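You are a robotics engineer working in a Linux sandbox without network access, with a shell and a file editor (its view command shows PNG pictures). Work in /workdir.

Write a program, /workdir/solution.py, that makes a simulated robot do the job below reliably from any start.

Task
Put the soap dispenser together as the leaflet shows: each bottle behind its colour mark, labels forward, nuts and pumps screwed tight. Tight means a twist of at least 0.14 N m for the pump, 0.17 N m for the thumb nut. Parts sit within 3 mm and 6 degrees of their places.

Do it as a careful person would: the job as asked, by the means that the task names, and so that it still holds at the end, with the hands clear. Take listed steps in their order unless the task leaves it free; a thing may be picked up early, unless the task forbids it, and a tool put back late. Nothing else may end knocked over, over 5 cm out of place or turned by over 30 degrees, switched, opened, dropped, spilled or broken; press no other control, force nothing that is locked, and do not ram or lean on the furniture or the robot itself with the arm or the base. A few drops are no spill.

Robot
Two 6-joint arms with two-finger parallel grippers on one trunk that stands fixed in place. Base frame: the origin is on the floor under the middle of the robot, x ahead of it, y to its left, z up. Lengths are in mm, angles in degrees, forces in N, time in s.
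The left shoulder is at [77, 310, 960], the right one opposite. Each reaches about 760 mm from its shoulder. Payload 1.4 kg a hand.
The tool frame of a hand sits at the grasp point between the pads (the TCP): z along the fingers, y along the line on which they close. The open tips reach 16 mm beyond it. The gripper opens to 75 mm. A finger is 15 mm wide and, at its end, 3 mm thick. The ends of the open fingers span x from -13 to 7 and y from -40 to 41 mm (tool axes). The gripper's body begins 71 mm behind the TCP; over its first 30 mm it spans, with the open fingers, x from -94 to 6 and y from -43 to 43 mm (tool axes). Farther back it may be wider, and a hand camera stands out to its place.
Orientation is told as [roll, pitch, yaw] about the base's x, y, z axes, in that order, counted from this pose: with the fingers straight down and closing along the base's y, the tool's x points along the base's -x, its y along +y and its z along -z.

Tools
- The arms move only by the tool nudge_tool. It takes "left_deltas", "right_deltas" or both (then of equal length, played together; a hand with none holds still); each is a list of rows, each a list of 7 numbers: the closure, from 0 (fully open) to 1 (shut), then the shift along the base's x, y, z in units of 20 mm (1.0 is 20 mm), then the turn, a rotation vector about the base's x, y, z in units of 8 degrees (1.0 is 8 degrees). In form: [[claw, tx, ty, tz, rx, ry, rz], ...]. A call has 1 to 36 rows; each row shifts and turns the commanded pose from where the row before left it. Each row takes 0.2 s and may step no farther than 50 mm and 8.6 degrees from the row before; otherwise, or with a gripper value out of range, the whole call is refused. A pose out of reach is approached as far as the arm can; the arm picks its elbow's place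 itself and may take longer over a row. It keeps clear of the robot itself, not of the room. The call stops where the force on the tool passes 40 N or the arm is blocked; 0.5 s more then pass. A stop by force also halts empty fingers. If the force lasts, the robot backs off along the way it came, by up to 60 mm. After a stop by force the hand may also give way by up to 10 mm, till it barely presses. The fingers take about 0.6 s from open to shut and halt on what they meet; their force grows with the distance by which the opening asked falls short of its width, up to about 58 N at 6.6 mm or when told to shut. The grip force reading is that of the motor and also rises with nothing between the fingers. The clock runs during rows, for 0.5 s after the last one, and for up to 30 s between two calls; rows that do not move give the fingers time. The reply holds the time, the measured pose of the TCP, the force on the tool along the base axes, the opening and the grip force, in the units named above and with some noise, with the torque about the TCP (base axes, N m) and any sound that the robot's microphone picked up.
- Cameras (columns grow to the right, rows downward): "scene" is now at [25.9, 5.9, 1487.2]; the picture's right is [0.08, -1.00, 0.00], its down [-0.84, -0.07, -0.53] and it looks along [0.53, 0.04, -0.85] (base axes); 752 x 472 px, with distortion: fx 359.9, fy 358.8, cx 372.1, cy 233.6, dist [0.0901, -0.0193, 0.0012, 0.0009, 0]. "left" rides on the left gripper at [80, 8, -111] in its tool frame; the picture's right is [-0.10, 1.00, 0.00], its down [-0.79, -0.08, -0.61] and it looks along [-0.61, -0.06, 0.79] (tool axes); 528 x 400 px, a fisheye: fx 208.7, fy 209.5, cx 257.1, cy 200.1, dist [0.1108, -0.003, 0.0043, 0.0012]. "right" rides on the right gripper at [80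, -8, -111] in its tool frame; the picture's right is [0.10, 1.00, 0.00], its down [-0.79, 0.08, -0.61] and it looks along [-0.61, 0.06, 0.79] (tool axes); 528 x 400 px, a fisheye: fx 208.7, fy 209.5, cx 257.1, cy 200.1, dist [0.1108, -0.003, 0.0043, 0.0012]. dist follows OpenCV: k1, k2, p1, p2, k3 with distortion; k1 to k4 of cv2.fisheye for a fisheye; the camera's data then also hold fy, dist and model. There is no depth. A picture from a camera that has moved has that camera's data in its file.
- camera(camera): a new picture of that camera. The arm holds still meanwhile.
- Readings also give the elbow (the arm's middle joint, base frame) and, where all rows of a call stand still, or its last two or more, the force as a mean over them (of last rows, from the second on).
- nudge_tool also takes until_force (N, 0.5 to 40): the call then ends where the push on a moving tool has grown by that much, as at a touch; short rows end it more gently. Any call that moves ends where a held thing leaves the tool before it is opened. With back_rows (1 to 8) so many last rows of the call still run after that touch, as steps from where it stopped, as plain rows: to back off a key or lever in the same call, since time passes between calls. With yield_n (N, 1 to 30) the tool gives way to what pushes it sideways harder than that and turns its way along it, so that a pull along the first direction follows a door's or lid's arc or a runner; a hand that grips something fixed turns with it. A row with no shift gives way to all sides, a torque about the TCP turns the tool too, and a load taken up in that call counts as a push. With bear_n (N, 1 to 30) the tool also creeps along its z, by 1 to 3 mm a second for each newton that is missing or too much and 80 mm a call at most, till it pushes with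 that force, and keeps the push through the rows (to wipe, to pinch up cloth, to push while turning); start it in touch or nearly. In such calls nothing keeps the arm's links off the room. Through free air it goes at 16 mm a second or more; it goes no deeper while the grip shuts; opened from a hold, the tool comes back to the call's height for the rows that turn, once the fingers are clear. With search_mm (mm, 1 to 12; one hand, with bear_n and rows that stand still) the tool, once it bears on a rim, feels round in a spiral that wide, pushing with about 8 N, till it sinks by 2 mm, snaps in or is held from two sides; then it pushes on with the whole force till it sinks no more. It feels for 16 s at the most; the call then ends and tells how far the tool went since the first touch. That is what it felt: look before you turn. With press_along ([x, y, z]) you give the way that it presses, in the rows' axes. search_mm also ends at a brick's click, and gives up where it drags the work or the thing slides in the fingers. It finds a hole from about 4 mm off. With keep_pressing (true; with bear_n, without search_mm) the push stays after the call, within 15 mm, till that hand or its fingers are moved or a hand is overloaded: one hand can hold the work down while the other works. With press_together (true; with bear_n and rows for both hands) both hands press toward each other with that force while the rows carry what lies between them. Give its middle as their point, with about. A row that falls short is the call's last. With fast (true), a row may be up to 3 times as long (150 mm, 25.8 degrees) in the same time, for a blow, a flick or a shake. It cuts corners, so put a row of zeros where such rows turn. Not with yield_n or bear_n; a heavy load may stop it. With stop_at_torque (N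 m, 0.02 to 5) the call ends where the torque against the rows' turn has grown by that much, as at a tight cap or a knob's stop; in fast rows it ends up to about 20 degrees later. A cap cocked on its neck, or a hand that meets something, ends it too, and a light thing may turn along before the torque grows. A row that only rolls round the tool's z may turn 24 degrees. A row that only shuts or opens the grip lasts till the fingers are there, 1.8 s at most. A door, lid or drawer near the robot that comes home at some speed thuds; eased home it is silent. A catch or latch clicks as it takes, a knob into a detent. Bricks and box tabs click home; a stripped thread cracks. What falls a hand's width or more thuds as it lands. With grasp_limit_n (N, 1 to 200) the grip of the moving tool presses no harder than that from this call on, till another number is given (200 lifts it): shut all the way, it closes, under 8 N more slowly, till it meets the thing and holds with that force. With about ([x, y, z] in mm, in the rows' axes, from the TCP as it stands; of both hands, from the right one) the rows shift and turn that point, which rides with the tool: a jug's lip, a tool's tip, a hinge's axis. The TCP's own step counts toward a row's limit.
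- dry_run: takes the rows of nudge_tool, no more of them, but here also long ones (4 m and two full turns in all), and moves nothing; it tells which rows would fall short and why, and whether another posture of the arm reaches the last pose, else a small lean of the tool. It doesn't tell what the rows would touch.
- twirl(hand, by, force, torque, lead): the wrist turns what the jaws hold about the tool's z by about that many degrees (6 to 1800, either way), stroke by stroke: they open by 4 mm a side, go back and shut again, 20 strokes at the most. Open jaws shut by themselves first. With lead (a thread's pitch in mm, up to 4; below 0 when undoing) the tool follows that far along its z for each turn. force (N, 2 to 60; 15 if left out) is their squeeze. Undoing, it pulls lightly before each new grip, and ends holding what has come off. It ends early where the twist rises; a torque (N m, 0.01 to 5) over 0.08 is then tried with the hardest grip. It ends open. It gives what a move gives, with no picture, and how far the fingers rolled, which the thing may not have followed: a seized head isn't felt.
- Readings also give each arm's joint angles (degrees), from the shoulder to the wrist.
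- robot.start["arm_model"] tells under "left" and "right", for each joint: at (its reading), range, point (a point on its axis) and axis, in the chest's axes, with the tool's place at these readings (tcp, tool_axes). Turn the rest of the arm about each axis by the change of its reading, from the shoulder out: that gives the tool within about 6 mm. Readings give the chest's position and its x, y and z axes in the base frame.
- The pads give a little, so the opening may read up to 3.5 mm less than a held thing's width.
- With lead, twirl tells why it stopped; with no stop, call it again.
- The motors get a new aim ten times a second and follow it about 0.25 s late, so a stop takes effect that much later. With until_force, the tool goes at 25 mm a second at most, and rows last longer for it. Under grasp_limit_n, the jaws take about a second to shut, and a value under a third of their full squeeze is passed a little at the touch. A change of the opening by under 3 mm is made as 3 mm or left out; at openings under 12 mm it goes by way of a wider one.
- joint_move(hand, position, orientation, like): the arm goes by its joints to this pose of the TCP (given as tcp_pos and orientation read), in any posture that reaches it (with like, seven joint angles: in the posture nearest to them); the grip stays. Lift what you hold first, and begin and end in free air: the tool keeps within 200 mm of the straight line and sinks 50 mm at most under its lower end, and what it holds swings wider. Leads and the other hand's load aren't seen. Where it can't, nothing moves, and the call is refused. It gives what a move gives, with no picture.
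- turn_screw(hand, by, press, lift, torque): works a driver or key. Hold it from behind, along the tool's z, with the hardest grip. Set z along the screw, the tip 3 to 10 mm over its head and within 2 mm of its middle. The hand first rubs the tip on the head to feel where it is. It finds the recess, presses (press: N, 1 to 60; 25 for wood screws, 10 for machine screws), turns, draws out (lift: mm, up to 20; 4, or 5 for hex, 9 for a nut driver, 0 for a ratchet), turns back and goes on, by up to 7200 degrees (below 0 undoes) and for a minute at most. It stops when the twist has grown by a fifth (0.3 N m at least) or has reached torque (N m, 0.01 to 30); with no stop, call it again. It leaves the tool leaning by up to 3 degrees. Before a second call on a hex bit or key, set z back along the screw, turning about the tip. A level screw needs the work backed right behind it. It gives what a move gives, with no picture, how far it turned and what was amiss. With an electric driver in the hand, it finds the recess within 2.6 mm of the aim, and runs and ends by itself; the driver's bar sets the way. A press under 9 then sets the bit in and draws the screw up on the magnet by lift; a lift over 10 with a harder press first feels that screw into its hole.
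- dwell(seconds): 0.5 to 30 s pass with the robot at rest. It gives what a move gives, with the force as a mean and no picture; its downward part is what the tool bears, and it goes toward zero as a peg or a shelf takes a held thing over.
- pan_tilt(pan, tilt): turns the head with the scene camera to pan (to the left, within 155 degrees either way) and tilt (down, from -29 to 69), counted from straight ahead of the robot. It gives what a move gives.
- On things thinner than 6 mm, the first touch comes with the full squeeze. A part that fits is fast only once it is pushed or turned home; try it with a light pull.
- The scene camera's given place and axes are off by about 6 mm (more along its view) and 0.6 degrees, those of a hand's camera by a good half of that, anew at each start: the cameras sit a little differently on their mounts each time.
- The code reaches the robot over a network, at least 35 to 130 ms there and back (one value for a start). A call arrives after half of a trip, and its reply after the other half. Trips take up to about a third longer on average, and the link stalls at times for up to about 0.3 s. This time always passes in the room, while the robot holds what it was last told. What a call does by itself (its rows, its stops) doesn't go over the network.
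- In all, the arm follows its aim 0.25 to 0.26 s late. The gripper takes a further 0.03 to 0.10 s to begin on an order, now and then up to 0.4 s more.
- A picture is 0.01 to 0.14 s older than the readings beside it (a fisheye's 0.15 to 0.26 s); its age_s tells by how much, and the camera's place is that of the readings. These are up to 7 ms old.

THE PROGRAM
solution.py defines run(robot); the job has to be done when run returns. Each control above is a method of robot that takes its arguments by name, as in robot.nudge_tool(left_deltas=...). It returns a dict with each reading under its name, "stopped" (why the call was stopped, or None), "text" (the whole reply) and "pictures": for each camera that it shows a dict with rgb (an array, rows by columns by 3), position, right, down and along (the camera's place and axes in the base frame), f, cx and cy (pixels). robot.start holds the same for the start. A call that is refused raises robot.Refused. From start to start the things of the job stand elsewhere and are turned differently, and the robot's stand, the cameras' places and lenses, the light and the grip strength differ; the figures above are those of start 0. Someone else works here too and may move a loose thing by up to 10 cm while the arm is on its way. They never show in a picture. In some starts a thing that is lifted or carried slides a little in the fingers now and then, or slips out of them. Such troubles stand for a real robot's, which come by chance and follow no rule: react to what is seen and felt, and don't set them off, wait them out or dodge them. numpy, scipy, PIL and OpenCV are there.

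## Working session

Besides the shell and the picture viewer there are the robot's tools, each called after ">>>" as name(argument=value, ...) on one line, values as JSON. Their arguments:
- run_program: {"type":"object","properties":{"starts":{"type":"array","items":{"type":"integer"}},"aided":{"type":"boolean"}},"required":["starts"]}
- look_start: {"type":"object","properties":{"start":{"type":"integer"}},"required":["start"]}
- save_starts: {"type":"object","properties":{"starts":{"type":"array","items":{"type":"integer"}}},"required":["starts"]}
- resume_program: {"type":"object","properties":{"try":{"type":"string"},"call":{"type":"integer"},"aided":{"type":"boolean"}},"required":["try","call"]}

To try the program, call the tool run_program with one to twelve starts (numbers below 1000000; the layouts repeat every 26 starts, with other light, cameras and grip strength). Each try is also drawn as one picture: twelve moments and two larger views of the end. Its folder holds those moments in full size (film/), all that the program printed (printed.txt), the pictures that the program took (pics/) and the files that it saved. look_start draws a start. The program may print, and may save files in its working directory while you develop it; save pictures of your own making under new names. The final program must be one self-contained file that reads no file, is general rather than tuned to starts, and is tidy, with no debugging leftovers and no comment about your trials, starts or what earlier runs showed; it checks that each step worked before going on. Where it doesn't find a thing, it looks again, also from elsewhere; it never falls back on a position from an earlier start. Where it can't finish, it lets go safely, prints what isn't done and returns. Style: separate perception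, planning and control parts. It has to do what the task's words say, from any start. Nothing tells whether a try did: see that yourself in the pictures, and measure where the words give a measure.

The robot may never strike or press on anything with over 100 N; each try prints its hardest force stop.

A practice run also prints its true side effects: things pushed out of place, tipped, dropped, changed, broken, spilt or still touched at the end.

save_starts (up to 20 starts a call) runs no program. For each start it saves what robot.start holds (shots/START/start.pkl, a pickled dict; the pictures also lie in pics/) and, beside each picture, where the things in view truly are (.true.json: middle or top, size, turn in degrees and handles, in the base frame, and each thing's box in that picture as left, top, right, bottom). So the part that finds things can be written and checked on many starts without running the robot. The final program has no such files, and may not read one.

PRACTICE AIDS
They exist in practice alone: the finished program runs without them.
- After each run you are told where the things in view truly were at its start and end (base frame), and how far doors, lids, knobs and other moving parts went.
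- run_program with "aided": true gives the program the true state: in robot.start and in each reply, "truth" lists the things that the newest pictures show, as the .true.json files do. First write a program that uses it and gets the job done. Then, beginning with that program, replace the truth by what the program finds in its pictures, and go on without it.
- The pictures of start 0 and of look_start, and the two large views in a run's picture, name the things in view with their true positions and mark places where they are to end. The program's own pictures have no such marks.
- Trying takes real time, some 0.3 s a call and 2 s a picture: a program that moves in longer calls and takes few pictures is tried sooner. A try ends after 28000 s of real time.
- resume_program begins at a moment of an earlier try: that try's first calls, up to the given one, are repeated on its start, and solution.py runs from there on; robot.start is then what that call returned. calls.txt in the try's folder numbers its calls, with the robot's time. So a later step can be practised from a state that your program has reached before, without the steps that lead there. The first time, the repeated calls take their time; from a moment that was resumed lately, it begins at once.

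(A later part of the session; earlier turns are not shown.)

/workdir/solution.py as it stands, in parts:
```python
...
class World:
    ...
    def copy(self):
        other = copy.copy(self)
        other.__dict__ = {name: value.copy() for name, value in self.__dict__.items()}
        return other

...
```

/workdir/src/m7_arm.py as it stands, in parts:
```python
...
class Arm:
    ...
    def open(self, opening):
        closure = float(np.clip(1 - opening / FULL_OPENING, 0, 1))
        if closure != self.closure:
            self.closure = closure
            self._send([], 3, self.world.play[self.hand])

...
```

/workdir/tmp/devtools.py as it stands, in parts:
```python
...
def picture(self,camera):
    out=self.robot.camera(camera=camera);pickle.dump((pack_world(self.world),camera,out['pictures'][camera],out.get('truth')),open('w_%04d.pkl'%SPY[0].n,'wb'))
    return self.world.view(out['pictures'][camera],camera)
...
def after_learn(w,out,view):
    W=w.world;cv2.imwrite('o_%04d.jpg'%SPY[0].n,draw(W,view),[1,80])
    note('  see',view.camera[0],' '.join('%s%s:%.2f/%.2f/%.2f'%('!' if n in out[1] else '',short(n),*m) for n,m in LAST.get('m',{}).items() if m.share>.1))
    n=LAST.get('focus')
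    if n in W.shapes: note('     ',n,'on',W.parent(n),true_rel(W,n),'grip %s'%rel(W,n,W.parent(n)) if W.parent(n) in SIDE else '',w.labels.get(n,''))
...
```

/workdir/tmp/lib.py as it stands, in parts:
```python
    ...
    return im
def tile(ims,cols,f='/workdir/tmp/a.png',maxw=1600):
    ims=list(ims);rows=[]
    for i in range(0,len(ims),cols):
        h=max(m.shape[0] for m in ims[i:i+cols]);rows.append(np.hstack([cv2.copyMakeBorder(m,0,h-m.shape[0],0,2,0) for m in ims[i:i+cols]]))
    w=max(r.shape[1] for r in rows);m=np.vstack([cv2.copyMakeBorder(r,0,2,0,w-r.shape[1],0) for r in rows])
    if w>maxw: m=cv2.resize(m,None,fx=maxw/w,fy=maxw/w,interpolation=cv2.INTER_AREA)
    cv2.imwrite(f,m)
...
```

>>> run_program(starts=[26,27,28,29,30,31,32,33], aided=true)

```text
start 26: the program ran to its end; ended at 482 s after 203 calls; force stops 0; side effects: none; picture: runs/024_start26/film.png
truly, at the start (base frame, mm): dispenser holder middle [467.0, 77.0, 798.0], turned -64.0 degrees; shampoo refill bottle middle [546.0, 324.0, 806.0], turned -30.0 degrees; conditioner refill bottle middle [487.0, 420.0, 806.0], turned -119.0 degrees; body wash refill bottle middle [456.0, 303.0, 806.0], turned -143.0 degrees; lock plate middle [414.0, -154.0, 763.0], turned 6.0 degrees; drip pan middle [357.0, 403.0, 757.0], turned -83.0 degrees; pump middle [558.0, -134.0, 813.0], turned -84.0 degrees; pump middle [565.0, -204.0, 813.0], turned -84.0 degrees; pump middle [572.0, -274.0, 813.0], turned -84.0 degrees; thumb nut middle [373.0, -269.0, 756.0], turned -166.0 degrees; thumb nut middle [473.0, -277.0, 756.0], turned -61.0 degrees; note block middle [308.0, 585.0, 780.0], turned -86.0 degrees; bottle board middle [449.0, 390.0, 744.0], turned -83.0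 degrees; steel cup middle [308.0, 680.0, 777.0], turned -90.0 degrees; green caddy middle [485.0, 630.0, 772.0], turned -90.0 degrees; pump board middle [456.0, -215.0, 780.0], turned -84.0 degrees
truly, at the end (base frame, mm): dispenser holder middle [367.0, 77.0, 798.0], turned -76.0 degrees; shampoo refill bottle middle [374.0, 137.0, 809.0], turned -76.0 degrees; conditioner refill bottle middle [389.0, 83.0, 809.0], turned -76.0 degrees; body wash refill bottle middle [402.0, 29.0, 809.0], turned -76.0 degrees; lock plate middle [389.0, 82.0, 845.0], turned 104.0 degrees; drip pan middle [357.0, 403.0, 757.0], turned -83.0 degrees; pump middle [558.0, -134.0, 813.0], turned -84.0 degrees; pump middle [565.0, -204.0, 813.0], turned -84.0 degrees; pump middle [572.0, -274.0, 813.0], turned -84.0 degrees; thumb nut middle [396.0, -267.0, 761.0], turned -92.0 degrees; thumb nut middle [473.0, -277.0, 756.0], turned -61.0 degrees; note block middle [308.0, 585.0, 780.0], turned -86.0 degrees; steel cup middle [308.0, 680.0, 777.0], turned -90.0 degrees; green caddy middle [485.0, 630.0, 772.0], turned -90.0 degrees; bottle board middle [449.0, 390.0, 744.0], turned -83.0 degrees
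Could not screw the first nut on: the first nut is not where it was.
Could not screw the first nut on: the first nut is not where it was.
Could not screw the first nut on: the first nut is not where it was.
Not done: screw the first nut on; screw the second nut on; screw the first pump on; screw the second pump on; screw the third pump on; put the drip pan in; check the dispenser

start 27: the program ran to its end; ended at 687 s after 242 calls; force stops 2, the hardest at 43 N; side effects: disp right tipped; disp right on the floor; disp pump0 on the floor; disp pump1 on the floor; disp pump2 on the floor; picture: runs/024_start27/film.png
truly, at the start (base frame, mm): dispenser holder middle [429.0, 134.0, 798.0], turned -12.0 degrees; shampoo refill bottle middle [555.0, 401.0, 806.0], turned -81.0 degrees; conditioner refill bottle middle [479.0, 502.0, 806.0], turned -75.0 degrees; body wash refill bottle middle [444.0, 401.0, 806.0], turned -31.0 degrees; lock plate middle [413.0, -109.0, 763.0], turned 1.0 degrees; drip pan middle [351.0, 350.0, 757.0], turned 112.0 degrees; pump middle [559.0, -101.0, 813.0], turned -89.0 degrees; pump middle [560.0, -171.0, 813.0], turned -89.0 degrees; pump middle [561.0, -241.0, 813.0], turned -89.0 degrees; thumb nut middle [351.0, -220.0, 756.0], turned -89.0 degrees; thumb nut middle [480.0, -223.0, 756.0], turned 111.0 degrees; note block middle [308.0, 635.0, 780.0], turned -86.0 degrees; bottle board middle [443.0, 439.0, 744.0], turned -81.0 degrees; steel cup middle [308.0, 730.0, 777.0], turned -90.0 degrees; green caddy middle [485.0, 680.0, 772.0], turned -90.0 degrees; pump board middle [450.0, -173.0, 780.0], turned -89.0 degrees
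truly, at the end (base frame, mm): dispenser holder middle [434.0, -183.0, 798.0], turned -121.0 degrees; shampoo refill bottle middle [482.0, -146.0, 809.0], turned -121.0 degrees; conditioner refill bottle middle [453.0, -195.0, 809.0], turned -121.0 degrees; body wash refill bottle middle [423.0, -242.0, 809.0], turned -121.0 degrees; lock plate middle [452.0, -195.0, 845.0], turned -121.0 degrees; drip pan middle [351.0, 350.0, 757.0], turned 112.0 degrees; pump middle [136.0, -1251.0, 18.0], turned 67.0 degrees; pump middle [959.0, -1010.0, 18.0], turned -110.0 degrees; pump middle [1645.0, -986.0, 23.0], turned 92.0 degrees; thumb nut middle [535.0, -211.0, 752.0], turned 164.0 degrees; note block middle [308.0, 635.0, 780.0], turned -86.0 degrees; steel cup middle [308.0, 730.0, 777.0], turned -90.0 degrees; bottle board middle [443.0, 439.0, 744.0], turned -81.0 degrees; green caddy middle [485.0, 680.0, 772.0], turned -90.0 degrees
Could not screw the first nut on: the right hand could not be lined up.
Could not screw the first nut on: the right arm was stopped: stopped in row 26 (right hand): the force on the tool passed its limit at 42 N (the readings are from after the stop); the commanded pose is now the measured one.
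Could not screw the first nut on: the right arm was stopped: stopped in row 4 (right hand): the force on the tool passed its limit at 43 N (the readings are from after the stop); the commanded pose is now the measured one.
Not done: screw the first nut on; screw the second nut on; screw the first pump on; screw the second pump on; screw the third pump on; put the drip pan in; check the dispenser

start 28: the program ran to its end; ended at 1716 s after 713 calls; force stops 0; side effects: none; picture: runs/024_start28/film.png
truly, at the start (base frame, mm): dispenser holder middle [488.0, 132.0, 798.0], turned -49.0 degrees; shampoo refill bottle middle [555.0, 378.0, 806.0], turned -90.0 degrees; conditioner refill bottle middle [510.0, 488.0, 806.0], turned -90.0 degrees; body wash refill bottle middle [450.0, 378.0, 806.0], turned -90.0 degrees; lock plate middle [403.0, -86.0, 763.0], turned 2.0 degrees; drip pan middle [341.0, 449.0, 757.0], turned -52.0 degrees; pump middle [549.0, -77.0, 813.0], turned -88.0 degrees; pump middle [551.0, -147.0, 813.0], turned -88.0 degrees; pump middle [553.0, -217.0, 813.0], turned -88.0 degrees; thumb nut middle [342.0, -198.0, 756.0], turned -88.0 degrees; thumb nut middle [448.0, -180.0, 756.0], turned -81.0 degrees; note block middle [308.0, 635.0, 780.0], turned -86.0 degrees; bottle board middle [450.0, 433.0, 744.0], turned -90.0 degrees; steel cup middle [308.0, 730.0, 777.0], turned -90.0 degrees; green caddy middle [485.0, 680.0, 772.0], turned -90.0 degrees; pump board middle [441.0, -150.0, 780.0], turned -88.0 degrees
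truly, at the end (base frame, mm): dispenser holder middle [393.0, 72.0, 798.0], turned 1.0 degrees; shampoo refill bottle middle [336.0, 93.0, 809.0], turned -1.0 degrees; conditioner refill bottle middle [392.0, 94.0, 809.0], turned 1.0 degrees; body wash refill bottle middle [448.0, 94.0, 809.0], turned 1.0 degrees; lock plate middle [393.0, 93.0, 845.0], turned 1.0 degrees; drip pan middle [341.0, 449.0, 757.0], turned -52.0 degrees; pump middle [387.0, 92.0, 842.0], turned -72.0 degrees; pump middle [342.0, 94.0, 847.0], turned 102.0 degrees; pump middle [443.0, 92.0, 842.0], turned -60.0 degrees; thumb nut middle [500.0, 95.0, 854.0], turned -71.0 degrees; thumb nut middle [284.0, 92.0, 854.0], turned -66.0 degrees; note block middle [308.0, 635.0, 780.0], turned -86.0 degrees; steel cup middle [308.0, 730.0, 777.0], turned -90.0 degrees; bottle board middle [450.0, 433.0, 744.0], turned -90.0 degrees; green caddy middle [485.0, 680.0, 772.0], turned -90.0 degrees
Could not screw the first nut on: the first nut is not where it was.
Could not screw the third pump on: the third pump is not where it was.
Could not screw the third pump on: the third pump is not where it was.
Could not screw the third pump on: the third pump is not where it was.
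Not done: screw the third pump on; put the drip pan in; check the dispenser

start 29: the program ran to its end; ended at 859 s after 357 calls; force stops 0; side effects: none; picture: runs/024_start29/film.png
truly, at the start (base frame, mm): dispenser holder middle [370.0, 115.0, 798.0], turned 10.0 degrees; shampoo refill bottle middle [492.0, 391.0, 806.0], turned -98.0 degrees; conditioner refill bottle middle [463.0, 507.0, 806.0], turned -98.0 degrees; body wash refill bottle middle [388.0, 406.0, 806.0], turned -98.0 degrees; lock plate middle [375.0, -52.0, 763.0], turned -6.0 degrees; drip pan middle [302.0, 558.0, 757.0], turned -25.0 degrees; pump middle [520.0, -62.0, 813.0], turned -96.0 degrees; pump middle [513.0, -131.0, 813.0], turned -96.0 degrees; pump middle [506.0, -201.0, 813.0], turned -96.0 degrees; thumb nut middle [319.0, -176.0, 756.0], turned 133.0 degrees; thumb nut middle [431.0, -182.0, 756.0], turned -138.0 degrees; bottle board middle [396.0, 461.0, 744.0], turned -98.0 degrees; note block middle [258.0, 685.0, 780.0], turned -86.0 degrees; steel cup middle [258.0, 780.0, 777.0], turned -90.0 degrees; green caddy middle [435.0, 730.0, 772.0], turned -90.0 degrees; pump board middle [404.0, -120.0, 780.0], turned -96.0 degrees
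truly, at the end (base frame, mm): dispenser holder middle [336.0, 99.0, 798.0], turned 12.0 degrees; shampoo refill bottle middle [276.0, 109.0, 809.0], turned 12.0 degrees; conditioner refill bottle middle [331.0, 121.0, 809.0], turned 10.0 degrees; body wash refill bottle middle [387.0, 132.0, 809.0], turned 12.0 degrees; lock plate middle [331.0, 122.0, 845.0], turned 12.0 degrees; drip pan middle [302.0, 558.0, 757.0], turned -25.0 degrees; pump middle [520.0, -62.0, 813.0], turned -96.0 degrees; pump middle [513.0, -131.0, 813.0], turned -96.0 degrees; pump middle [506.0, -201.0, 813.0], turned -96.0 degrees; thumb nut middle [226.0, 99.0, 854.0], turned -124.0 degrees; thumb nut middle [417.0, -113.0, 756.0], turned -122.0 degrees; note block middle [258.0, 685.0, 780.0], turned -86.0 degrees; steel cup middle [258.0, 780.0, 777.0], turned -90.0 degrees; bottle board middle [396.0, 461.0, 744.0], turned -98.0 degrees; green caddy middle [435.0, 730.0, 772.0], turned -90.0 degrees
Could not screw the second nut on: the second nut is not where it was.
Could not screw the second nut on: the second nut is not where it was.
Could not screw the second nut on: the second nut is not where it was.
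Not done: screw the second nut on; screw the first pump on; screw the second pump on; screw the third pump on; put the drip pan in; check the dispenser

start 30: the program ran to its end; ended at 912 s after 376 calls; force stops 0; side effects: none; picture: runs/024_start30/film.png
truly, at the start (base frame, mm): dispenser holder middle [488.0, 77.0, 798.0], turned 103.0 degrees; shampoo refill bottle middle [554.0, 325.0, 806.0], turned -91.0 degrees; conditioner refill bottle middle [512.0, 436.0, 806.0], turned -91.0 degrees; body wash refill bottle middle [449.0, 327.0, 806.0], turned -91.0 degrees; lock plate middle [429.0, -131.0, 763.0], turned -2.0 degrees; drip pan middle [341.0, 308.0, 757.0], turned -125.0 degrees; pump middle [575.0, -131.0, 813.0], turned -92.0 degrees; pump middle [572.0, -201.0, 813.0], turned -92.0 degrees; pump middle [570.0, -271.0, 813.0], turned -92.0 degrees; thumb nut middle [361.0, -239.0, 756.0], turned -92.0 degrees; thumb nut middle [459.0, -224.0, 756.0], turned -137.0 degrees; note block middle [308.0, 585.0, 780.0], turned -86.0 degrees; bottle board middle [451.0, 382.0, 744.0], turned -91.0 degrees; steel cup middle [308.0, 680.0, 777.0], turned -90.0 degrees; green caddy middle [485.0, 630.0, 772.0], turned -90.0 degrees; pump board middle [463.0, -197.0, 780.0], turned -92.0 degrees
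truly, at the end (base frame, mm): dispenser holder middle [417.0, 89.0, 798.0], turned 105.0 degrees; shampoo refill bottle middle [409.0, 29.0, 809.0], turned 105.0 degrees; conditioner refill bottle middle [396.0, 83.0, 809.0], turned 104.0 degrees; body wash refill bottle middle [381.0, 137.0, 809.0], turned 105.0 degrees; lock plate middle [396.0, 83.0, 845.0], turned 105.0 degrees; drip pan middle [341.0, 308.0, 757.0], turned -125.0 degrees; pump middle [594.0, -127.0, 813.0], turned -92.0 degrees; pump middle [591.0, -197.0, 813.0], turned -92.0 degrees; pump middle [589.0, -267.0, 813.0], turned -92.0 degrees; thumb nut middle [448.0, -237.0, 756.0], turned -92.0 degrees; thumb nut middle [423.0, -21.0, 854.0], turned 129.0 degrees; note block middle [308.0, 585.0, 780.0], turned -86.0 degrees; steel cup middle [308.0, 680.0, 777.0], turned -90.0 degrees; green caddy middle [485.0, 630.0, 772.0], turned -90.0 degrees; bottle board middle [451.0, 382.0, 744.0], turned -91.0 degrees
Could not screw the first nut on: the fingers did not close on the first nut.
Could not screw the first nut on: the fingers did not close on the first nut.
Could not screw the second nut on: the second nut is not where it was.
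Could not screw the second nut on: the second nut is not where it was.
Could not screw the second nut on: the second nut is not where it was.
Not done: screw the second nut on; screw the first pump on; screw the second pump on; screw the third pump on; put the drip pan in; check the dispenser

start 31: the program ran to its end; ended at 1984 s after 826 calls; force stops 0; side effects: none; picture: runs/024_start31/film.png
truly, at the start (base frame, mm): dispenser holder middle [374.0, 150.0, 798.0], turned 18.0 degrees; shampoo refill bottle middle [505.0, 444.0, 806.0], turned -87.0 degrees; conditioner refill bottle middle [452.0, 530.0, 806.0], turned -151.0 degrees; body wash refill bottle middle [405.0, 422.0, 806.0], turned -152.0 degrees; lock plate middle [355.0, -71.0, 763.0], turned 1.0 degrees; drip pan middle [290.0, 454.0, 757.0], turned 67.0 degrees; pump middle [500.0, -64.0, 813.0], turned -89.0 degrees; pump middle [501.0, -134.0, 813.0], turned -89.0 degrees; pump middle [503.0, -204.0, 813.0], turned -89.0 degrees; thumb nut middle [293.0, -182.0, 756.0], turned -89.0 degrees; thumb nut middle [393.0, -189.0, 756.0], turned 67.0 degrees; note block middle [258.0, 685.0, 780.0], turned -86.0 degrees; bottle board middle [397.0, 493.0, 744.0], turned -87.0 degrees; steel cup middle [258.0, 780.0, 777.0], turned -90.0 degrees; green caddy middle [435.0, 730.0, 772.0], turned -90.0 degrees; pump board middle [392.0, -135.0, 780.0], turned -89.0 degrees
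truly, at the end (base frame, mm): dispenser holder middle [339.0, 105.0, 798.0], turned 6.0 degrees; shampoo refill bottle middle [281.0, 120.0, 809.0], turned 5.0 degrees; conditioner refill bottle middle [337.0, 127.0, 809.0], turned 6.0 degrees; body wash refill bottle middle [392.0, 132.0, 809.0], turned 6.0 degrees; lock plate middle [337.0, 126.0, 845.0], turned 6.0 degrees; drip pan middle [355.0, 63.0, 764.0], turned 6.0 degrees; pump middle [276.0, 118.0, 842.0], turned -68.0 degrees; pump middle [388.0, 129.0, 842.0], turned -47.0 degrees; pump middle [332.0, 123.0, 843.0], turned -53.0 degrees; thumb nut middle [444.0, 138.0, 854.0], turned -79.0 degrees; thumb nut middle [230.0, 115.0, 854.0], turned 96.0 degrees; note block middle [258.0, 685.0, 780.0], turned -86.0 degrees; steel cup middle [258.0, 780.0, 777.0], turned -90.0 degrees; bottle board middle [397.0, 493.0, 744.0], turned -87.0 degrees; green caddy middle [435.0, 730.0, 772.0], turned -90.0 degrees
Could not put the lock plate on: the plate is not where it was.
Could not screw the first pump on: the first pump is not where it was.
Could not screw the second pump on: the second pump is not where it was.
Could not screw the second pump on: the second pump is not where it was.
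Could not screw the third pump on: the third pump is not where it was.
Could not put the drip pan in: the pan is not where it was.
Could not put the drip pan in: the pan is not where it was.
Could not put the drip pan in: the pan is not where it was.
Not done: put the drip pan in; check the dispenser

start 32: the program ran to its end; ended at 1890 s after 806 calls; force stops 0; side effects: none; picture: runs/024_start32/film.png
truly, at the start (base frame, mm): dispenser holder middle [444.0, 137.0, 798.0], turned 175.0 degrees; shampoo refill bottle middle [487.0, 295.0, 806.0], turned -91.0 degrees; conditioner refill bottle middle [445.0, 406.0, 806.0], turned -91.0 degrees; body wash refill bottle middle [382.0, 297.0, 806.0], turned -91.0 degrees; lock plate middle [362.0, -69.0, 763.0], turned 5.0 degrees; drip pan middle [293.0, 418.0, 757.0], turned -89.0 degrees; pump middle [507.0, -53.0, 813.0], turned -85.0 degrees; pump middle [513.0, -122.0, 813.0], turned -85.0 degrees; pump middle [518.0, -192.0, 813.0], turned -85.0 degrees; thumb nut middle [344.0, -194.0, 756.0], turned -162.0 degrees; thumb nut middle [387.0, -178.0, 756.0], turned -85.0 degrees; bottle board middle [383.0, 352.0, 744.0], turned -91.0 degrees; pump board middle [404.0, -131.0, 780.0], turned -85.0 degrees; leaflet middle [728.0, 148.0, 873.0], turned -79.0 degrees; note block middle [258.0, 585.0, 780.0], turned -86.0 degrees
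truly, at the end (base frame, mm): dispenser holder middle [385.0, 119.0, 798.0], turned 174.0 degrees; shampoo refill bottle middle [439.0, 90.0, 809.0], turned 174.0 degrees; conditioner refill bottle middle [383.0, 96.0, 809.0], turned 174.0 degrees; body wash refill bottle middle [327.0, 103.0, 809.0], turned 173.0 degrees; lock plate middle [383.0, 96.0, 845.0], turned -6.0 degrees; drip pan middle [392.0, 145.0, 764.0], turned 174.0 degrees; pump middle [322.0, 102.0, 842.0], turned -79.0 degrees; pump middle [378.0, 94.0, 843.0], turned -65.0 degrees; pump middle [435.0, 87.0, 843.0], turned -56.0 degrees; thumb nut middle [490.0, 85.0, 854.0], turned -146.0 degrees; thumb nut middle [276.0, 108.0, 854.0], turned -84.0 degrees; note block middle [258.0, 585.0, 780.0], turned -86.0 degrees; steel cup middle [258.0, 680.0, 777.0], turned -90.0 degrees; green caddy middle [435.0, 630.0, 772.0], turned -90.0 degrees; bottle board middle [383.0, 352.0, 744.0], turned -91.0 degrees
Could not put the lock plate on: the plate is not where it was.
Could not screw the third pump on: the third pump is not where it was.
Could not screw the third pump on: the third pump is not where it was.
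Could not put the drip pan in: it does not lie in its rim.
Could not put the drip pan in: the fingers did not close on the pan.
Could not put the drip pan in: the fingers did not close on the pan.
Not done: put the drip pan in; check the dispenser

start 33: the program ran to its end; ended at 288 s after 91 calls; force stops 0; side effects: none; picture: runs/024_start33/film.png
truly, at the start (base frame, mm): dispenser holder middle [399.0, 183.0, 798.0], turned -159.0 degrees; shampoo refill bottle middle [497.0, 408.0, 806.0], turned -85.0 degrees; conditioner refill bottle middle [437.0, 484.0, 806.0], turned 108.0 degrees; body wash refill bottle middle [392.0, 399.0, 806.0], turned -85.0 degrees; lock plate middle [369.0, -52.0, 763.0], turned -3.0 degrees; drip pan middle [358.0, 559.0, 757.0], turned 10.0 degrees; pump middle [514.0, -56.0, 813.0], turned -93.0 degrees; pump middle [510.0, -125.0, 813.0], turned -93.0 degrees; pump middle [506.0, -195.0, 813.0], turned -93.0 degrees; thumb nut middle [298.0, -158.0, 756.0], turned -93.0 degrees; thumb nut middle [383.0, -145.0, 756.0], turned -27.0 degrees; bottle board middle [388.0, 454.0, 744.0], turned -85.0 degrees; pump board middle [401.0, -119.0, 780.0], turned -93.0 degrees; leaflet middle [728.0, 236.0, 873.0], turned -92.0 degrees
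truly, at the end (base frame, mm): dispenser holder middle [347.0, 110.0, 798.0], turned -165.0 degrees; shampoo refill bottle middle [497.0, 408.0, 806.0], turned -85.0 degrees; conditioner refill bottle middle [225.0, 127.0, 777.0], turned 15.0 degrees; body wash refill bottle middle [298.0, 75.0, 809.0], turned -165.0 degrees; lock plate middle [369.0, -52.0, 763.0], turned -3.0 degrees; drip pan middle [358.0, 559.0, 757.0], turned 10.0 degrees; pump middle [514.0, -56.0, 813.0], turned -93.0 degrees; pump middle [510.0, -125.0, 813.0], turned -93.0 degrees; pump middle [506.0, -195.0, 813.0], turned -93.0 degrees; thumb nut middle [298.0, -158.0, 756.0], turned -93.0 degrees; thumb nut middle [383.0, -145.0, 756.0], turned -27.0 degrees; note block middle [258.0, 685.0, 780.0], turned -86.0 degrees; steel cup middle [258.0, 780.0, 777.0], turned -90.0 degrees; bottle board middle [388.0, 454.0, 744.0], turned -85.0 degrees; green caddy middle [435.0, 730.0, 772.0], turned -90.0 degrees
Could not put the white bottle in: the left arm was stopped: stopped in row 13 (left hand): the held thing left the tool; the commanded pose is now the measured one.
Could not put the white bottle in: the white bottle is not where it was.
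Could not put the white bottle in: the white bottle is not where it was.
Not done: put the white bottle in; put the orange bottle in; put the lock plate on; screw the first nut on; screw the second nut on; screw the first pump on; screw the second pump on; screw the third pump on; put the drip pan in; check the dispenser
```

```bash
cd /workdir; du -sh runs/024* | head -3
```

```text
102M	runs/024_start26
108M	runs/024_start27
243M	runs/024_start28
```

```bash
cd /workdir && cat > tmp/v.sh <<'E'
#!/bin/bash
# v.sh run start from to [grep -v pattern]
awk -v a=$3 -v b=$4 '$1>=a && $1<=b' /workdir/runs/$1_start$2/trace.txt | sed -E 's/ +/ /g; s/\[ /[/g; s/ (pubo|bobo):[0-9./]+//g; s/0\.([0-9][0-9])/\1/g' | grep -vE "${5:-NOTHING}" | cut -c1-${W:-190}
E
chmod +x tmp/v.sh; grep -nE "==|TROUBLE|STOP" runs/024_start27/trace.txt | cut -c1-150 | tail -14; tmp/v.sh 024 27 150 242 "see . [^!]*$" | tail -70
```

```text
95:  55   151 == put the white bottle in
136:  81   203 == done put the white bottle in T(0 23 69 y-1 t0) err(-1.1 -0.7 0.0 y1 l0) | holder T(378 88 798 y-72 t0) err(-6.1 -6.9 0.0 y-1 l0)
137:  81   203 == put the orange bottle in
178: 107   251 == done put the orange bottle in T(-56 22 69 y0 t0) err(-0.5 -0.4 0.0 y-0 l0) | holder T(378 88 798 y-72 t0) err(-5.9 -7.1 0.0 y-1 l0)
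179: 107   251 == put the lock plate on
217: 131   296 == done put the lock plate on T(1 22 105 y-1 t0) err(-1.3 -0.0 0.0 y1 l0) | holder T(378 88 798 y-72 t0) err(-6.3 -7.5 0.0 y-1 l0)
218: 131   296 == screw the first nut on
281: 178   411 TROUBLE in line_up the right hand could not be lined up
329: 216   512 TROUBLE in line_up the right hand could not be lined up
374: 235   642 STOP nudge_tool stopped in row 26 (right hand): the force on the tool passed its limit at 42 N (the readings are from after the stop); 
375: 235   642 TROUBLE in travel the right arm was stopped: stopped in row 26 (right hand): the force on the tool passed its limit at 42 N (the readin
390: 240   679 STOP nudge_tool stopped in row 4 (right hand): the force on the tool passed its limit at 43 N (the readings are from after the stop); t
391: 240   679 TROUBLE in travel the right arm was stopped: stopped in row 4 (right hand): the force on the tool passed its limit at 43 N (the reading
393: 242   687 == FAILED screw the first nut on T(-28 101 12 y-75 t90) err(-2.9 0.5 -4.5 y0 l0) | holder T(434 -183 798 y-121 t0) err(-8.9 -6.5 0.0 y-
 211 499 settle miss [15.3 5.5 22.7] [0.6 -7.7 0.9]
 212 502 settle miss [17. 3.3 20.3] [0.2 -6.8 0.7]
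 213 505 settle miss [17.7 2.2 20. ] [0.5 -6.5 0.3]
 214 508 settle miss [17.3 1.3 19.7] [0.3 -6.1 0.2]
 215 512 settle miss [16.6 -0.1 20.9] [0.1 -6.6 0.2]
 216 512 see r !holder:17/52/08 !pubo:10/63/08 !bobo:16/33/04 !plate:14/1.00/12 !pan:19/35/11 !fipu:25/98/20 !sepu:17/98/12 !thpu:18/86/08 !orbo:17/37/08 !grbo:15/51/12 !whbo:12/44/08 !finu:
 216 512 first nut on right T(9 73 106 y-138 t22) err(322.1 -41.9 -42.5 y-0 l3) grip [28.5 -0.1 51.5 28.8 -112.4 -21. ] 
 216 512 TROUBLE in line_up the right hand could not be lined up
 216 512 set_down right first nut
 217 514 let_go right first nut
 219 517 SOUND ['heard: thud']
 223 528 see s !holder:09/68/07 !pubo:12/94/11 !plate:07/80/07 pan:85/1.00/85 !fipu:08/95/07 !sepu:11/96/09 !thpu:06/96/05 !orbo:09/62/07 !grbo:08/56/07 !whbo:10/63/07 !finu:16/1.00/07 !senu
 223 528 first nut on None T(-28 100 12 y-75 t90) err(348.8 -62.2 54.8 y0 l3) 
 223 528 search holder True T(435 -183 798 y-121 t0) err(-10.0 -6.5 0.0 y-1 l0)
 223 528 search pump board False 
 223 528 search first pump False 
 223 528 search second pump False 
 223 528 search third pump False 
 223 528 search first nut False 
 223 528 search second nut False 
 225 559 search pump board False 
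 225 559 search first pump False 
 225 559 search second pump False 
 225 559 search third pump False 
 225 559 search first nut False 
 225 559 search second nut False 
 227 582 search pump board False 
 227 582 search first pump False 
 227 582 search second pump False 
 227 582 search third pump False 
 227 582 search first nut False 
 227 582 search second nut False 
 229 602 search pump board False 
 229 602 search first pump False 
 229 602 search second pump False 
 229 602 search third pump False 
 229 602 search first nut False 
 229 602 search second nut False 
 229 602 travel right
 233 633 search first nut True T(-28 100 12 y-75 t90) err(-3.4 1.3 -4.5 y0 l0)
 233 633 plan first nut right tilt 30.0 cost 0.0
 233 633 take first nut
 233 633 grip first nut
 234 635 travel right
 235 642 STOP nudge_tool stopped in row 26 (right hand): the force on the tool passed its limit at 42 N (the readings are from after the stop); the commanded pose is now the measured one
 235 642 TROUBLE in travel the right arm was stopped: stopped in row 26 (right hand): the force on the tool passed its limit at 42 N (the readings are from after the stop); the commanded pos
 235 642 clear
 238 649 first nut on None T(-28 100 12 y-75 t90) err(-3.4 1.3 -4.5 y0 l0) 
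 238 649 search pump board False 
 238 649 search first pump False 
 238 649 search second pump False 
 238 649 search third pump False 
 238 649 search second nut False 
 238 649 first nut on None T(-28 100 12 y-75 t90) err(-3.4 1.3 -4.5 y0 l0) 
 238 649 plan first nut right tilt 30.0 cost 0.0
 238 649 take first nut
 238 649 grip first nut
 238 649 travel right
 240 679 STOP nudge_tool stopped in row 4 (right hand): the force on the tool passed its limit at 43 N (the readings are from after the stop); the commanded pose is now the measured one
 240 679 TROUBLE in travel the right arm was stopped: stopped in row 4 (right hand): the force on the tool passed its limit at 43 N (the readings are from after the stop); the commanded pose
 240 679 clear
 242 687 == FAILED screw the first nut on T(-28 101 12 y-75 t90) err(-2.9 0.5 -4.5 y0 l0) | holder T(434 -183 798 y-121 t0) err(-8.9 -6.5 0.0 y-0 l0)
 242 687 END bottle board T(-538 -313 4 y40 t0) err(0.1 2.1 -0.0 y-1 l0)
 242 687 END plate T(1 22 105 y0 t0) err(-1.0 0.4 0.0 y-0 l0)
 242 687 END pan T(-414 -346 17 y-127 t0) err(-0.3 2.0 0.5 y-1 l0)
 242 687 END orange bottle T(-56 22 69 y0 t0) err(0.6 -0.3 -0.0 y-1 l0)
 242 687 END green bottle T(56 21 69 y0 t0) err(-0.3 1.9 -0.0 y0 l0)
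 242 687 END white bottle T(1 22 69 y0 t0) err(-0.9 0.0 -0.0 y-0 l0)
 242 687 END holder T(434 -183 798 y-121 t0) err(-8.9 -6.5 0.0 y-0 l0)
 242 687 END first nut T(-28 101 12 y-75 t90) err(-2.9 0.5 -4.5 y0 l0)
```

View /workdir/runs/024_start27/film.png

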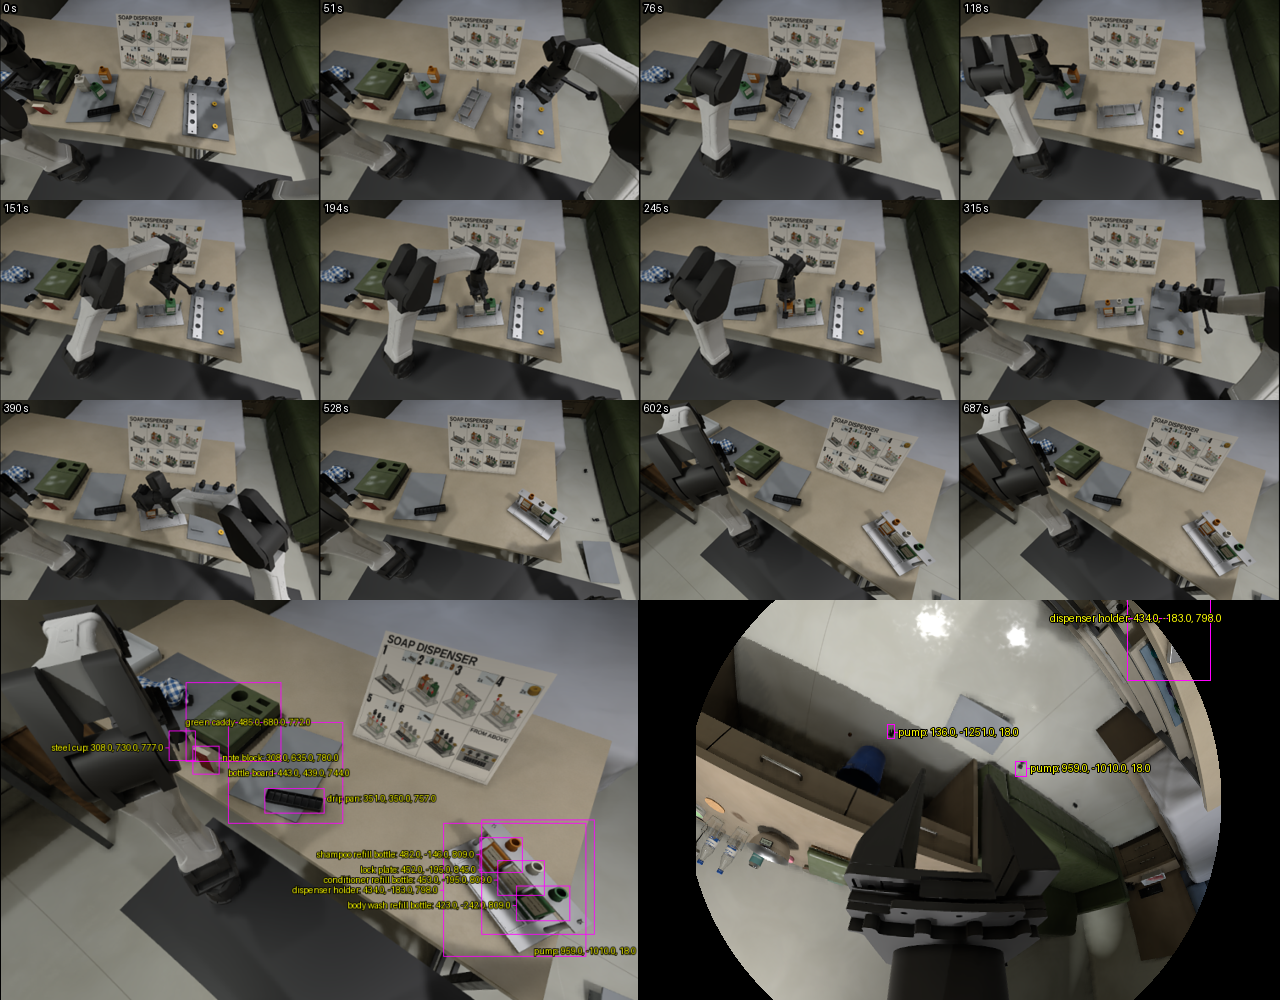

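```bash
cd /workdir && W=150 tmp/v.sh 024 27 131 190 "see . [^!]*$" | head -75; ls runs/024_start27/film
```

```text
 131 296 plate on holder T(1 22 105 y-1 t0) err(-1.3 -0.0 0.1 y1 l0) 
 131 296 == done put the lock plate on T(1 22 105 y-1 t0) err(-1.3 -0.0 0.0 y1 l0) | holder T(378 88 798 y-72 t0) err(-6.3 -7.5 0.0 y-1 l0)
 131 296 == screw the first nut on
 131 296 plan first nut right tilt 40.0 cost 0.0
 131 296 take first nut
 131 296 grip first nut
 132 298 travel right
 136 315 first nut on None T(327 1 16 y-177 t0) err(-1.3 2.7 0.5 y0 l0) 
 136 315 line_up right right 1.8 first nut
 137 319 settle miss [-0.9 0.7 -0.3] [0.4 -0. -0.1]
 138 319 first nut on None T(327 1 16 y-177 t0) err(-1.4 2.5 0.5 y-0 l0) 
 139 321 slide miss [1.3 0.3 0.5] [0.2 -0.1 -0.3] F [-0.2 -0.2 2.2]
 139 321 shut_on right first nut 40
 140 323 opening 23.5
 141 325 slide miss [-1.2 -0.2 -3.7] [0.1 0.8 -0.4] F [-0.7 0.7 -2.6]
 142 325 first nut on right T(327 -0 53 y-178 t1) err(-1.6 2.3 0.0 y0 l0) grip [8.2 -0.1 17.6 36.3 -136.2 -13.8] 
 142 325 bring right first nut
 142 325 travel right
 144 333 first nut on right T(-107 20 146 y-130 t1) err(-0.2 -2.0 -1.1 y0 l1) grip [8.1 -0.1 17.7 36.4 -136.1 -13.5] 
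 144 333 feed right first nut
 144 333 line_up right first nut 0.7 first nut holder
 145 336 settle miss [2.2 -0.5 3.4] [0.2 -0.1 0.1]
 146 338 settle miss [0.9 -0.7 -0.2] [-0.2 0.1 -0.2]
 147 341 settle miss [0.5 -0.3 -1.7] [-0. 0.4 -0.2]
 148 341 first nut on right T(-107 24 126 y-131 t0) err(-8.4 3.2 8.1 y-0 l12) grip [-2.8 -0.1 16. 32.9 -125.1 -17.5] 
 149 345 settle miss [1.1 5.5 2.4] [1. -0.6 0.3]
 150 347 settle miss [1.4 5.2 2.3] [1. -0.7 0.1]
 151 350 settle miss [1.9 4.5 2. ] [1.1 -0.7 0.1]
 152 352 settle miss [2. 3.7 2.2] [1. -0.7 0.2]
 153 354 settle miss [1.7 3.6 2.1] [1.2 -0.9 0.2]
 154 354 first nut on right T(-108 23 120 y-141 t0) err(-11.5 5.9 -0.7 y0 l1) grip [1.7 -0.1 28.8 32.4 -122.6 -17.6] 
 155 358 settle miss [-9.4 4.4 -7.5] [-0.2 1.1 2. ]
 156 360 settle miss [-9. 4.1 -7.4] [0. 0.8 1.8]
 157 362 settle miss [-8.9 3.3 -7.2] [-0.3 1. 1.9]
 158 365 settle miss [-9.8 2.6 -6.9] [-0.4 1.2 1.8]
 159 367 settle miss [-9.6 2.3 -6.7] [-0.4 1.2 1.8]
 160 367 see r holder:19/11/13 !bobo:37/33/08 !plate:24/41/18 !pan:21/66/11 !orbo:45/52/22 whbo:55/47/38 finu:79/63/43
 160 367 first nut on right T(-108 22 120 y-145 t0) err(-4.9 -9.3 0.0 y-0 l2) grip [2.4 -0.1 28.8 32.1 -121.7 -18. ] 
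 161 371 settle miss [-9. 1.7 -7.1] [-0.4 0.8 1.4]
 162 373 settle miss [-9.6 0.9 -6.7] [-0.7 1.2 1.4]
 163 376 settle miss [-9.9 0.4 -6.8] [-0.9 1.6 1.2]
 164 378 settle miss [-9.6 0.1 -6.8] [-0.7 1.8 0.8]
 165 381 settle miss [-10.2 -0.7 -6.6] [-0.9 2. 1.1]
 166 381 see r holder:17/11/15 !bobo:47/34/28 !plate:24/41/18 !pan:24/71/18 !orbo:45/52/19 !whbo:52/48/33 finu:79/64/42
 166 381 first nut on right T(-108 22 120 y-147 t0) err(-1.7 -11.0 0.4 y0 l2) grip [2.7 -0.1 28.4 31.9 -121.5 -18.3] 
 167 385 settle miss [5. -4. -2.4] [-0.4 0.6 -1.8]
 168 388 settle miss [-1.2 -5. -5.8] [-1.6 1. -0.6]
 169 390 settle miss [-1.4 -5.2 -5.6] [-1.5 1. -0.4]
 170 393 settle miss [-1.5 -5.2 -5.7] [-1.3 0.9 -0.3]
 171 396 settle miss [-1.5 -5.1 -5.6] [-1.2 0.8 -0.3]
 172 396 see r holder:24/11/16 !bobo:45/33/19 !plate:28/42/20 !pan:32/64/26 orbo:59/49/40 !whbo:36/50/23 finu:68/61/67
 172 396 first nut on right T(-108 22 120 y-147 t0) err(5.1 -3.6 0.6 y-0 l1) grip [3.3 -0. 28. 31.7 -121.7 -18.7] 
 173 400 settle miss [-3.6 -6.7 -6.1] [-1.7 0.9 -0.1]
 174 402 settle miss [-1.9 -7. -5.4] [-2. 1. -0.7]
 175 405 settle miss [-2. -6.9 -5.9] [-1.8 0.9 -0.6]
 176 408 settle miss [-2. -6.9 -5.7] [-1.8 0.9 -0.6]
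 177 411 settle miss [-1.6 -7. -5.4] [-1.7 1. -0.5]
 178 411 see r holder:23/11/14 !bobo:42/32/21 !plate:25/43/13 !pan:28/64/22 orbo:56/49/42 !whbo:37/51/27 finu:81/61/72
 178 411 first nut on right T(-108 22 121 y-147 t0) err(6.7 -4.2 -0.2 y0 l2) grip [4. -0.1 27.7 31.4 -121.6 -19.1] 
 178 411 TROUBLE in line_up the right hand could not be lined up
 178 411 clear
 178 411 put_back right first nut
 179 414 travel right
 180 420 SOUND ['heard: thud, thud, thud, thud']
 180 420 line_up right first nut 3
 181 423 settle miss [32.3 -28.8 41.1] [-2.1 -9.3 -5.3]
 182 426 settle miss [31.8 -22.3 42.2] [-1.1 -9.7 -4.4]
 183 428 settle miss [32.2 -18. 42.8] [-0.8 -10. -3.4]
 184 431 settle miss [31.7 -12.9 42.6] [-0.7 -10.2 -2.4]
 185 433 settle miss [31.1 -4.8 41.5] [-0.3 -10.4 -1.1]
 186 433 see r !holder:31/48/26 !pubo:19/58/07 !bobo:15/33/05 !plate:18/1.00/13 pan:54/18/23 !fipu:31/97/28 !sepu:26/98/22 !thpu:36/60/28 !orbo:17/36/
 186 433 first nut on right T(7 86 101 y-140 t20) err(334.4 -51.0 -0.8 y0 l10) grip [5.2 -0. 28.1 31.1 -121.5 -19.6] 
 187 436 settle miss [28.5 -1.6 39.8] [0.2 -10. -0.4]
 188 439 settle miss [29.4 0.5 38.6] [0.3 -10.3 0.3]
 189 441 settle miss [28.5 1. 38.3] [0.5 -10.1 -0. ]
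00_0s.png
01_51s.png
02_76s.png
03_118s.png
04_151s.png
05_194s.png
06_245s.png
07_315s.png
08_390s.png
09_528s.png
10_602s.png
11_687s.png
```

```bash
cd /workdir && cat > tmp/o.py <<'E'
import sys,cv2,numpy as np,pickle
# o.py cols scale run_start:call[:x,y,halfsize] ...   tiles overlay pictures ("r" suffix on call: raw)
cols,sc=int(sys.argv[1]),float(sys.argv[2]);ims=[];crop=None
for a in sys.argv[3:]:
    p=a.split(':');r,s=p[0].split('_');c=p[1];d=f'/workdir/runs/{r}_start{s}/'
    if len(p)>2: crop=[int(v) for v in p[2].split(',')] if p[2] else None
    if c[-1]=='r': im=cv2.resize(pickle.load(open(d+'w_%04d.pkl'%int(c[:-1]),'rb'))[2]['rgb'][...,::-1].copy(),None,fx=2,fy=2,interpolation=cv2.INTER_CUBIC)
    else: im=cv2.imread(d+'o_%04d.jpg'%int(c))
    if crop: x,y,h=[2*v for v in crop];im=im[max(0,y-h):y+h,max(0,x-h):x+h]
    im=cv2.resize(im,None,fx=sc/2,fy=sc/2,interpolation=cv2.INTER_AREA if sc<2 else cv2.INTER_CUBIC);cv2.putText(im,f'{s}:{c}',(3,14),0,.5,(0,255,255),1);ims.append(im)
rows=[]
for i in range(0,len(ims),cols):
    h=max(m.shape[0] for m in ims[i:i+cols]);rows.append(np.hstack([cv2.copyMakeBorder(m,0,h-m.shape[0],0,2,0) for m in ims[i:i+cols]]))
w=max(r.shape[1] for r in rows);cv2.imwrite('/workdir/tmp/a.png',np.vstack([cv2.copyMakeBorder(r,0,2,0,w-r.shape[1],0) for r in rows]))
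E
python3 tmp/o.py 3 3 024_27:142:257,215,65 024_27:144 024_27:148 024_27:142r 024_27:144r 024_27:148r
for s in 26 28 29 30 31 32 33; do echo "-- $s"; grep -E "TROUBLE|STOP|SOUND|== done|plan " runs/024_start$s/trace.txt | sed -E 's/ +/ /g; s/\| holder.*//; s/== done (put|screw|find|stand) the/OK/' | grep -vE "OK (green|white|orange|parts|holder)|plan (holder|.* bottle)" | cut -c1-110; done
```

```text
-- 26
 111 262 plan plate right tilt 20.0 cost 0.0
 141 326 OK lock plate on T(0 23 105 y-180 t0) err(-0.1 -0.1 0.0 y0 l0) 
 141 326 plan first nut right tilt 40.0 cost 0.0
 152 353 TROUBLE in see the first nut is not where it was
 162 375 TROUBLE in slide a pose is out of the right arm's reach
 166 381 TROUBLE in set_down a pose is out of the right arm's reach
 171 393 plan first nut right tilt 40.0 cost 0.0
 183 424 TROUBLE in see the first nut is not where it was
 196 457 plan first nut right tilt 40.0 cost 0.0
 201 472 TROUBLE in see the first nut is not where it was
-- 28
 101 266 plan plate left tilt 10.0 cost 0.0
 127 312 OK lock plate on T(0 22 105 y0 t0) err(0.2 -0.3 0.0 y-0 l0) 
 127 312 plan first nut right tilt 10.0 cost 0.0
 133 333 TROUBLE in see the first nut is not where it was
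 136 344 plan first nut right tilt 10.0 cost 0.0
 255 650 OK first nut on T(-109 23 114 y-67 t0) err(0.9 -0.5 0.5 y0 l0) 
 255 650 plan second nut left tilt 30.0 cost 0.0
 374 936 OK second nut on T(107 22 114 y-72 t0) err(0.6 0.1 0.5 y-0 l0) 
 374 936 plan first pump right tilt 35.0 cost 0.0
 478 1162 OK first pump on T(50 20 102 y-63 t0) err(0.6 -0.5 0.2 y1 l0) 
 478 1162 plan second pump right tilt 30.0 cost 0.0
 595 1423 OK second pump on T(-6 20 102 y-75 t0) err(0.9 -1.1 0.1 y19 l0) 
 595 1423 plan third pump right tilt 25.0 cost 0.0
 617 1476 TROUBLE in see the third pump is not where it was
 627 1507 plan third pump right tilt 25.0 cost 0.0
 650 1559 TROUBLE in see the third pump is not where it was
 660 1588 plan third pump right tilt 25.0 cost 0.0
 710 1703 TROUBLE in see the third pump is not where it was
-- 29
 110 282 plan plate left tilt 0.0 cost 0.0
 136 332 OK lock plate on T(-1 24 105 y0 t0) err(0.3 -0.2 0.0 y0 l0) 
 136 332 plan first nut right tilt 0.0 cost 0.0
 251 623 OK first nut on T(-109 23 114 y-136 t0) err(0.6 -0.6 0.5 y-0 l0) 
 251 623 plan second nut left tilt 40.0 cost 0.0
 261 645 TROUBLE in see the second nut is not where it was
 282 690 plan second nut left tilt 40.0 cost 0.0
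 303 738 TROUBLE in see the second nut is not where it was
 316 762 TROUBLE in line_up the left hand could not be lined up
 326 784 plan second nut left tilt 30.0 cost 0.0
 344 824 TROUBLE in see the second nut is not where it was
-- 30
 110 266 plan plate right tilt 20.0 cost 0.0
 139 329 OK lock plate on T(-0 22 105 y0 t0) err(0.2 -0.3 0.0 y0 l0) 
 139 329 plan first nut right tilt 10.0 cost 0.0
 189 454 TROUBLE in shut_on the fingers did not close on the first nut
 250 624 TROUBLE in shut_on the fingers did not close on the first nut
 297 716 OK first nut on T(-108 23 114 y24 t0) err(-0.3 -1.1 0.5 y0 l0) 
 297 716 plan second nut left tilt 40.0 cost 0.0
 299 721 TROUBLE in see the second nut is not where it was
 303 734 plan second nut right tilt 40.0 cost 0.0
 313 761 TROUBLE in see the second nut is not where it was
 326 787 TROUBLE in line_up the right hand could not be lined up
 341 812 plan second nut right tilt 40.0 cost 0.0
 352 859 TROUBLE in see the second nut is not where it was
 366 890 TROUBLE in line_up the right hand could not be lined up
 372 898 STOP nudge_tool stopped in row 3 (right hand): the arm was blocked (hand on something outside); the c
 372 898 TROUBLE in set_down the right arm was stopped: stopped in row 3 (right hand): the arm was blocked (ha
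-- 31
 111 289 plan plate left tilt 0.0 cost 0.0
 114 296 TROUBLE in see the plate is not where it was
 118 310 plan plate left tilt 0.0 cost 0.0
 146 375 OK lock plate on T(0 21 105 y0 t0) err(-0.2 0.4 0.0 y-0 l0) 
 146 375 plan first nut right tilt 0.0 cost 0.0
 266 683 OK first nut on T(-107 22 114 y90 t0) err(-0.8 -0.1 0.5 y0 l0) 
 266 683 plan second nut left tilt 20.0 cost 0.0
 390 984 OK second nut on T(108 23 114 y-86 t0) err(-0.4 -0.8 0.5 y-0 l0) 
 390 984 plan first pump right tilt 30.0 cost 0.0
 444 1115 TROUBLE in see the first pump is not where it was
 485 1201 OK first pump on T(52 20 102 y-54 t0) err(-0.9 -0.7 0.2 y-3 l0) 
 485 1201 plan second pump right tilt 25.0 cost 0.0
 530 1312 TROUBLE in see the second pump is not where it was
 544 1354 TROUBLE in see the second pump is not where it was
 598 1468 OK second pump on T(-5 21 102 y-74 t0) err(-0.3 0.0 0.3 y0 l0) 
 598 1468 plan third pump right tilt 20.0 cost 0.0
 657 1616 TROUBLE in see the third pump is not where it was
 713 1734 OK third pump on T(-61 20 102 y-74 t0) err(0.2 0.8 0.1 y1 l0) 
 713 1734 plan pan left tilt 0.0 cost 0.0
 751 1818 TROUBLE in see the pan is not where it was
 755 1830 plan pan right tilt 16.0 cost 0.0
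 787 1894 TROUBLE in see the pan is not where it was
 791 1907 plan pan right tilt 16.0 cost 0.0
 823 1972 TROUBLE in see the pan is not where it was
-- 32
 102 255 plan plate left tilt 0.0 cost 0.0
 105 265 TROUBLE in see the plate is not where it was
 109 278 plan plate left tilt 0.0 cost 0.0
 133 330 OK lock plate on T(-0 23 105 y-180 t0) err(0.2 -0.3 0.0 y-0 l0) 
 133 330 plan first nut left tilt 30.0 cost 0.0
 260 642 OK first nut on T(-108 23 114 y39 t0) err(-0.2 -1.0 0.5 y0 l0) 
 260 642 plan second nut right tilt 10.0 cost 0.0
 381 940 OK second nut on T(108 22 114 y102 t0) err(-0.8 -0.6 0.5 y-0 l0) 
 381 940 plan first pump right tilt 30.0 cost 0.0
 484 1162 OK first pump on T(-52 26 102 y128 t0) err(0.4 -0.5 0.3 y2 l0) 
 484 1162 plan second pump right tilt 25.0 cost 0.0
 584 1381 OK second pump on T(4 25 102 y117 t0) err(0.6 -0.3 0.4 y1 l0) 
 584 1381 plan third pump right tilt 20.0 cost 0.0
 608 1440 TROUBLE in see the third pump is not where it was
 618 1470 plan third pump right tilt 20.0 cost 0.0
 656 1562 TROUBLE in see the third pump is not where it was
 725 1704 OK third pump on T(61 23 102 y107 t0) err(0.7 -0.8 0.0 y1 l1) 
 725 1704 plan pan left tilt 0.0 cost 0.0
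 773 1802 TROUBLE in fit_pan it does not lie in its rim
 776 1810 plan pan left tilt 16.0 cost 0.0
 785 1835 TROUBLE in shut_on the fingers did not close on the pan
 791 1849 plan pan left tilt 18.8 cost 0.0
 801 1876 TROUBLE in shut_on the fingers did not close on the pan
-- 33
 77 231 STOP nudge_tool stopped in row 13 (left hand): the held thing left the tool; the commanded pose is now
 77 231 SOUND ['heard: thud']
 77 231 TROUBLE in travel the left arm was stopped: stopped in row 13 (left hand): the held thing left the too
 84 255 TROUBLE in see the white bottle is not where it was
 89 277 TROUBLE in see the white bottle is not where it was
```

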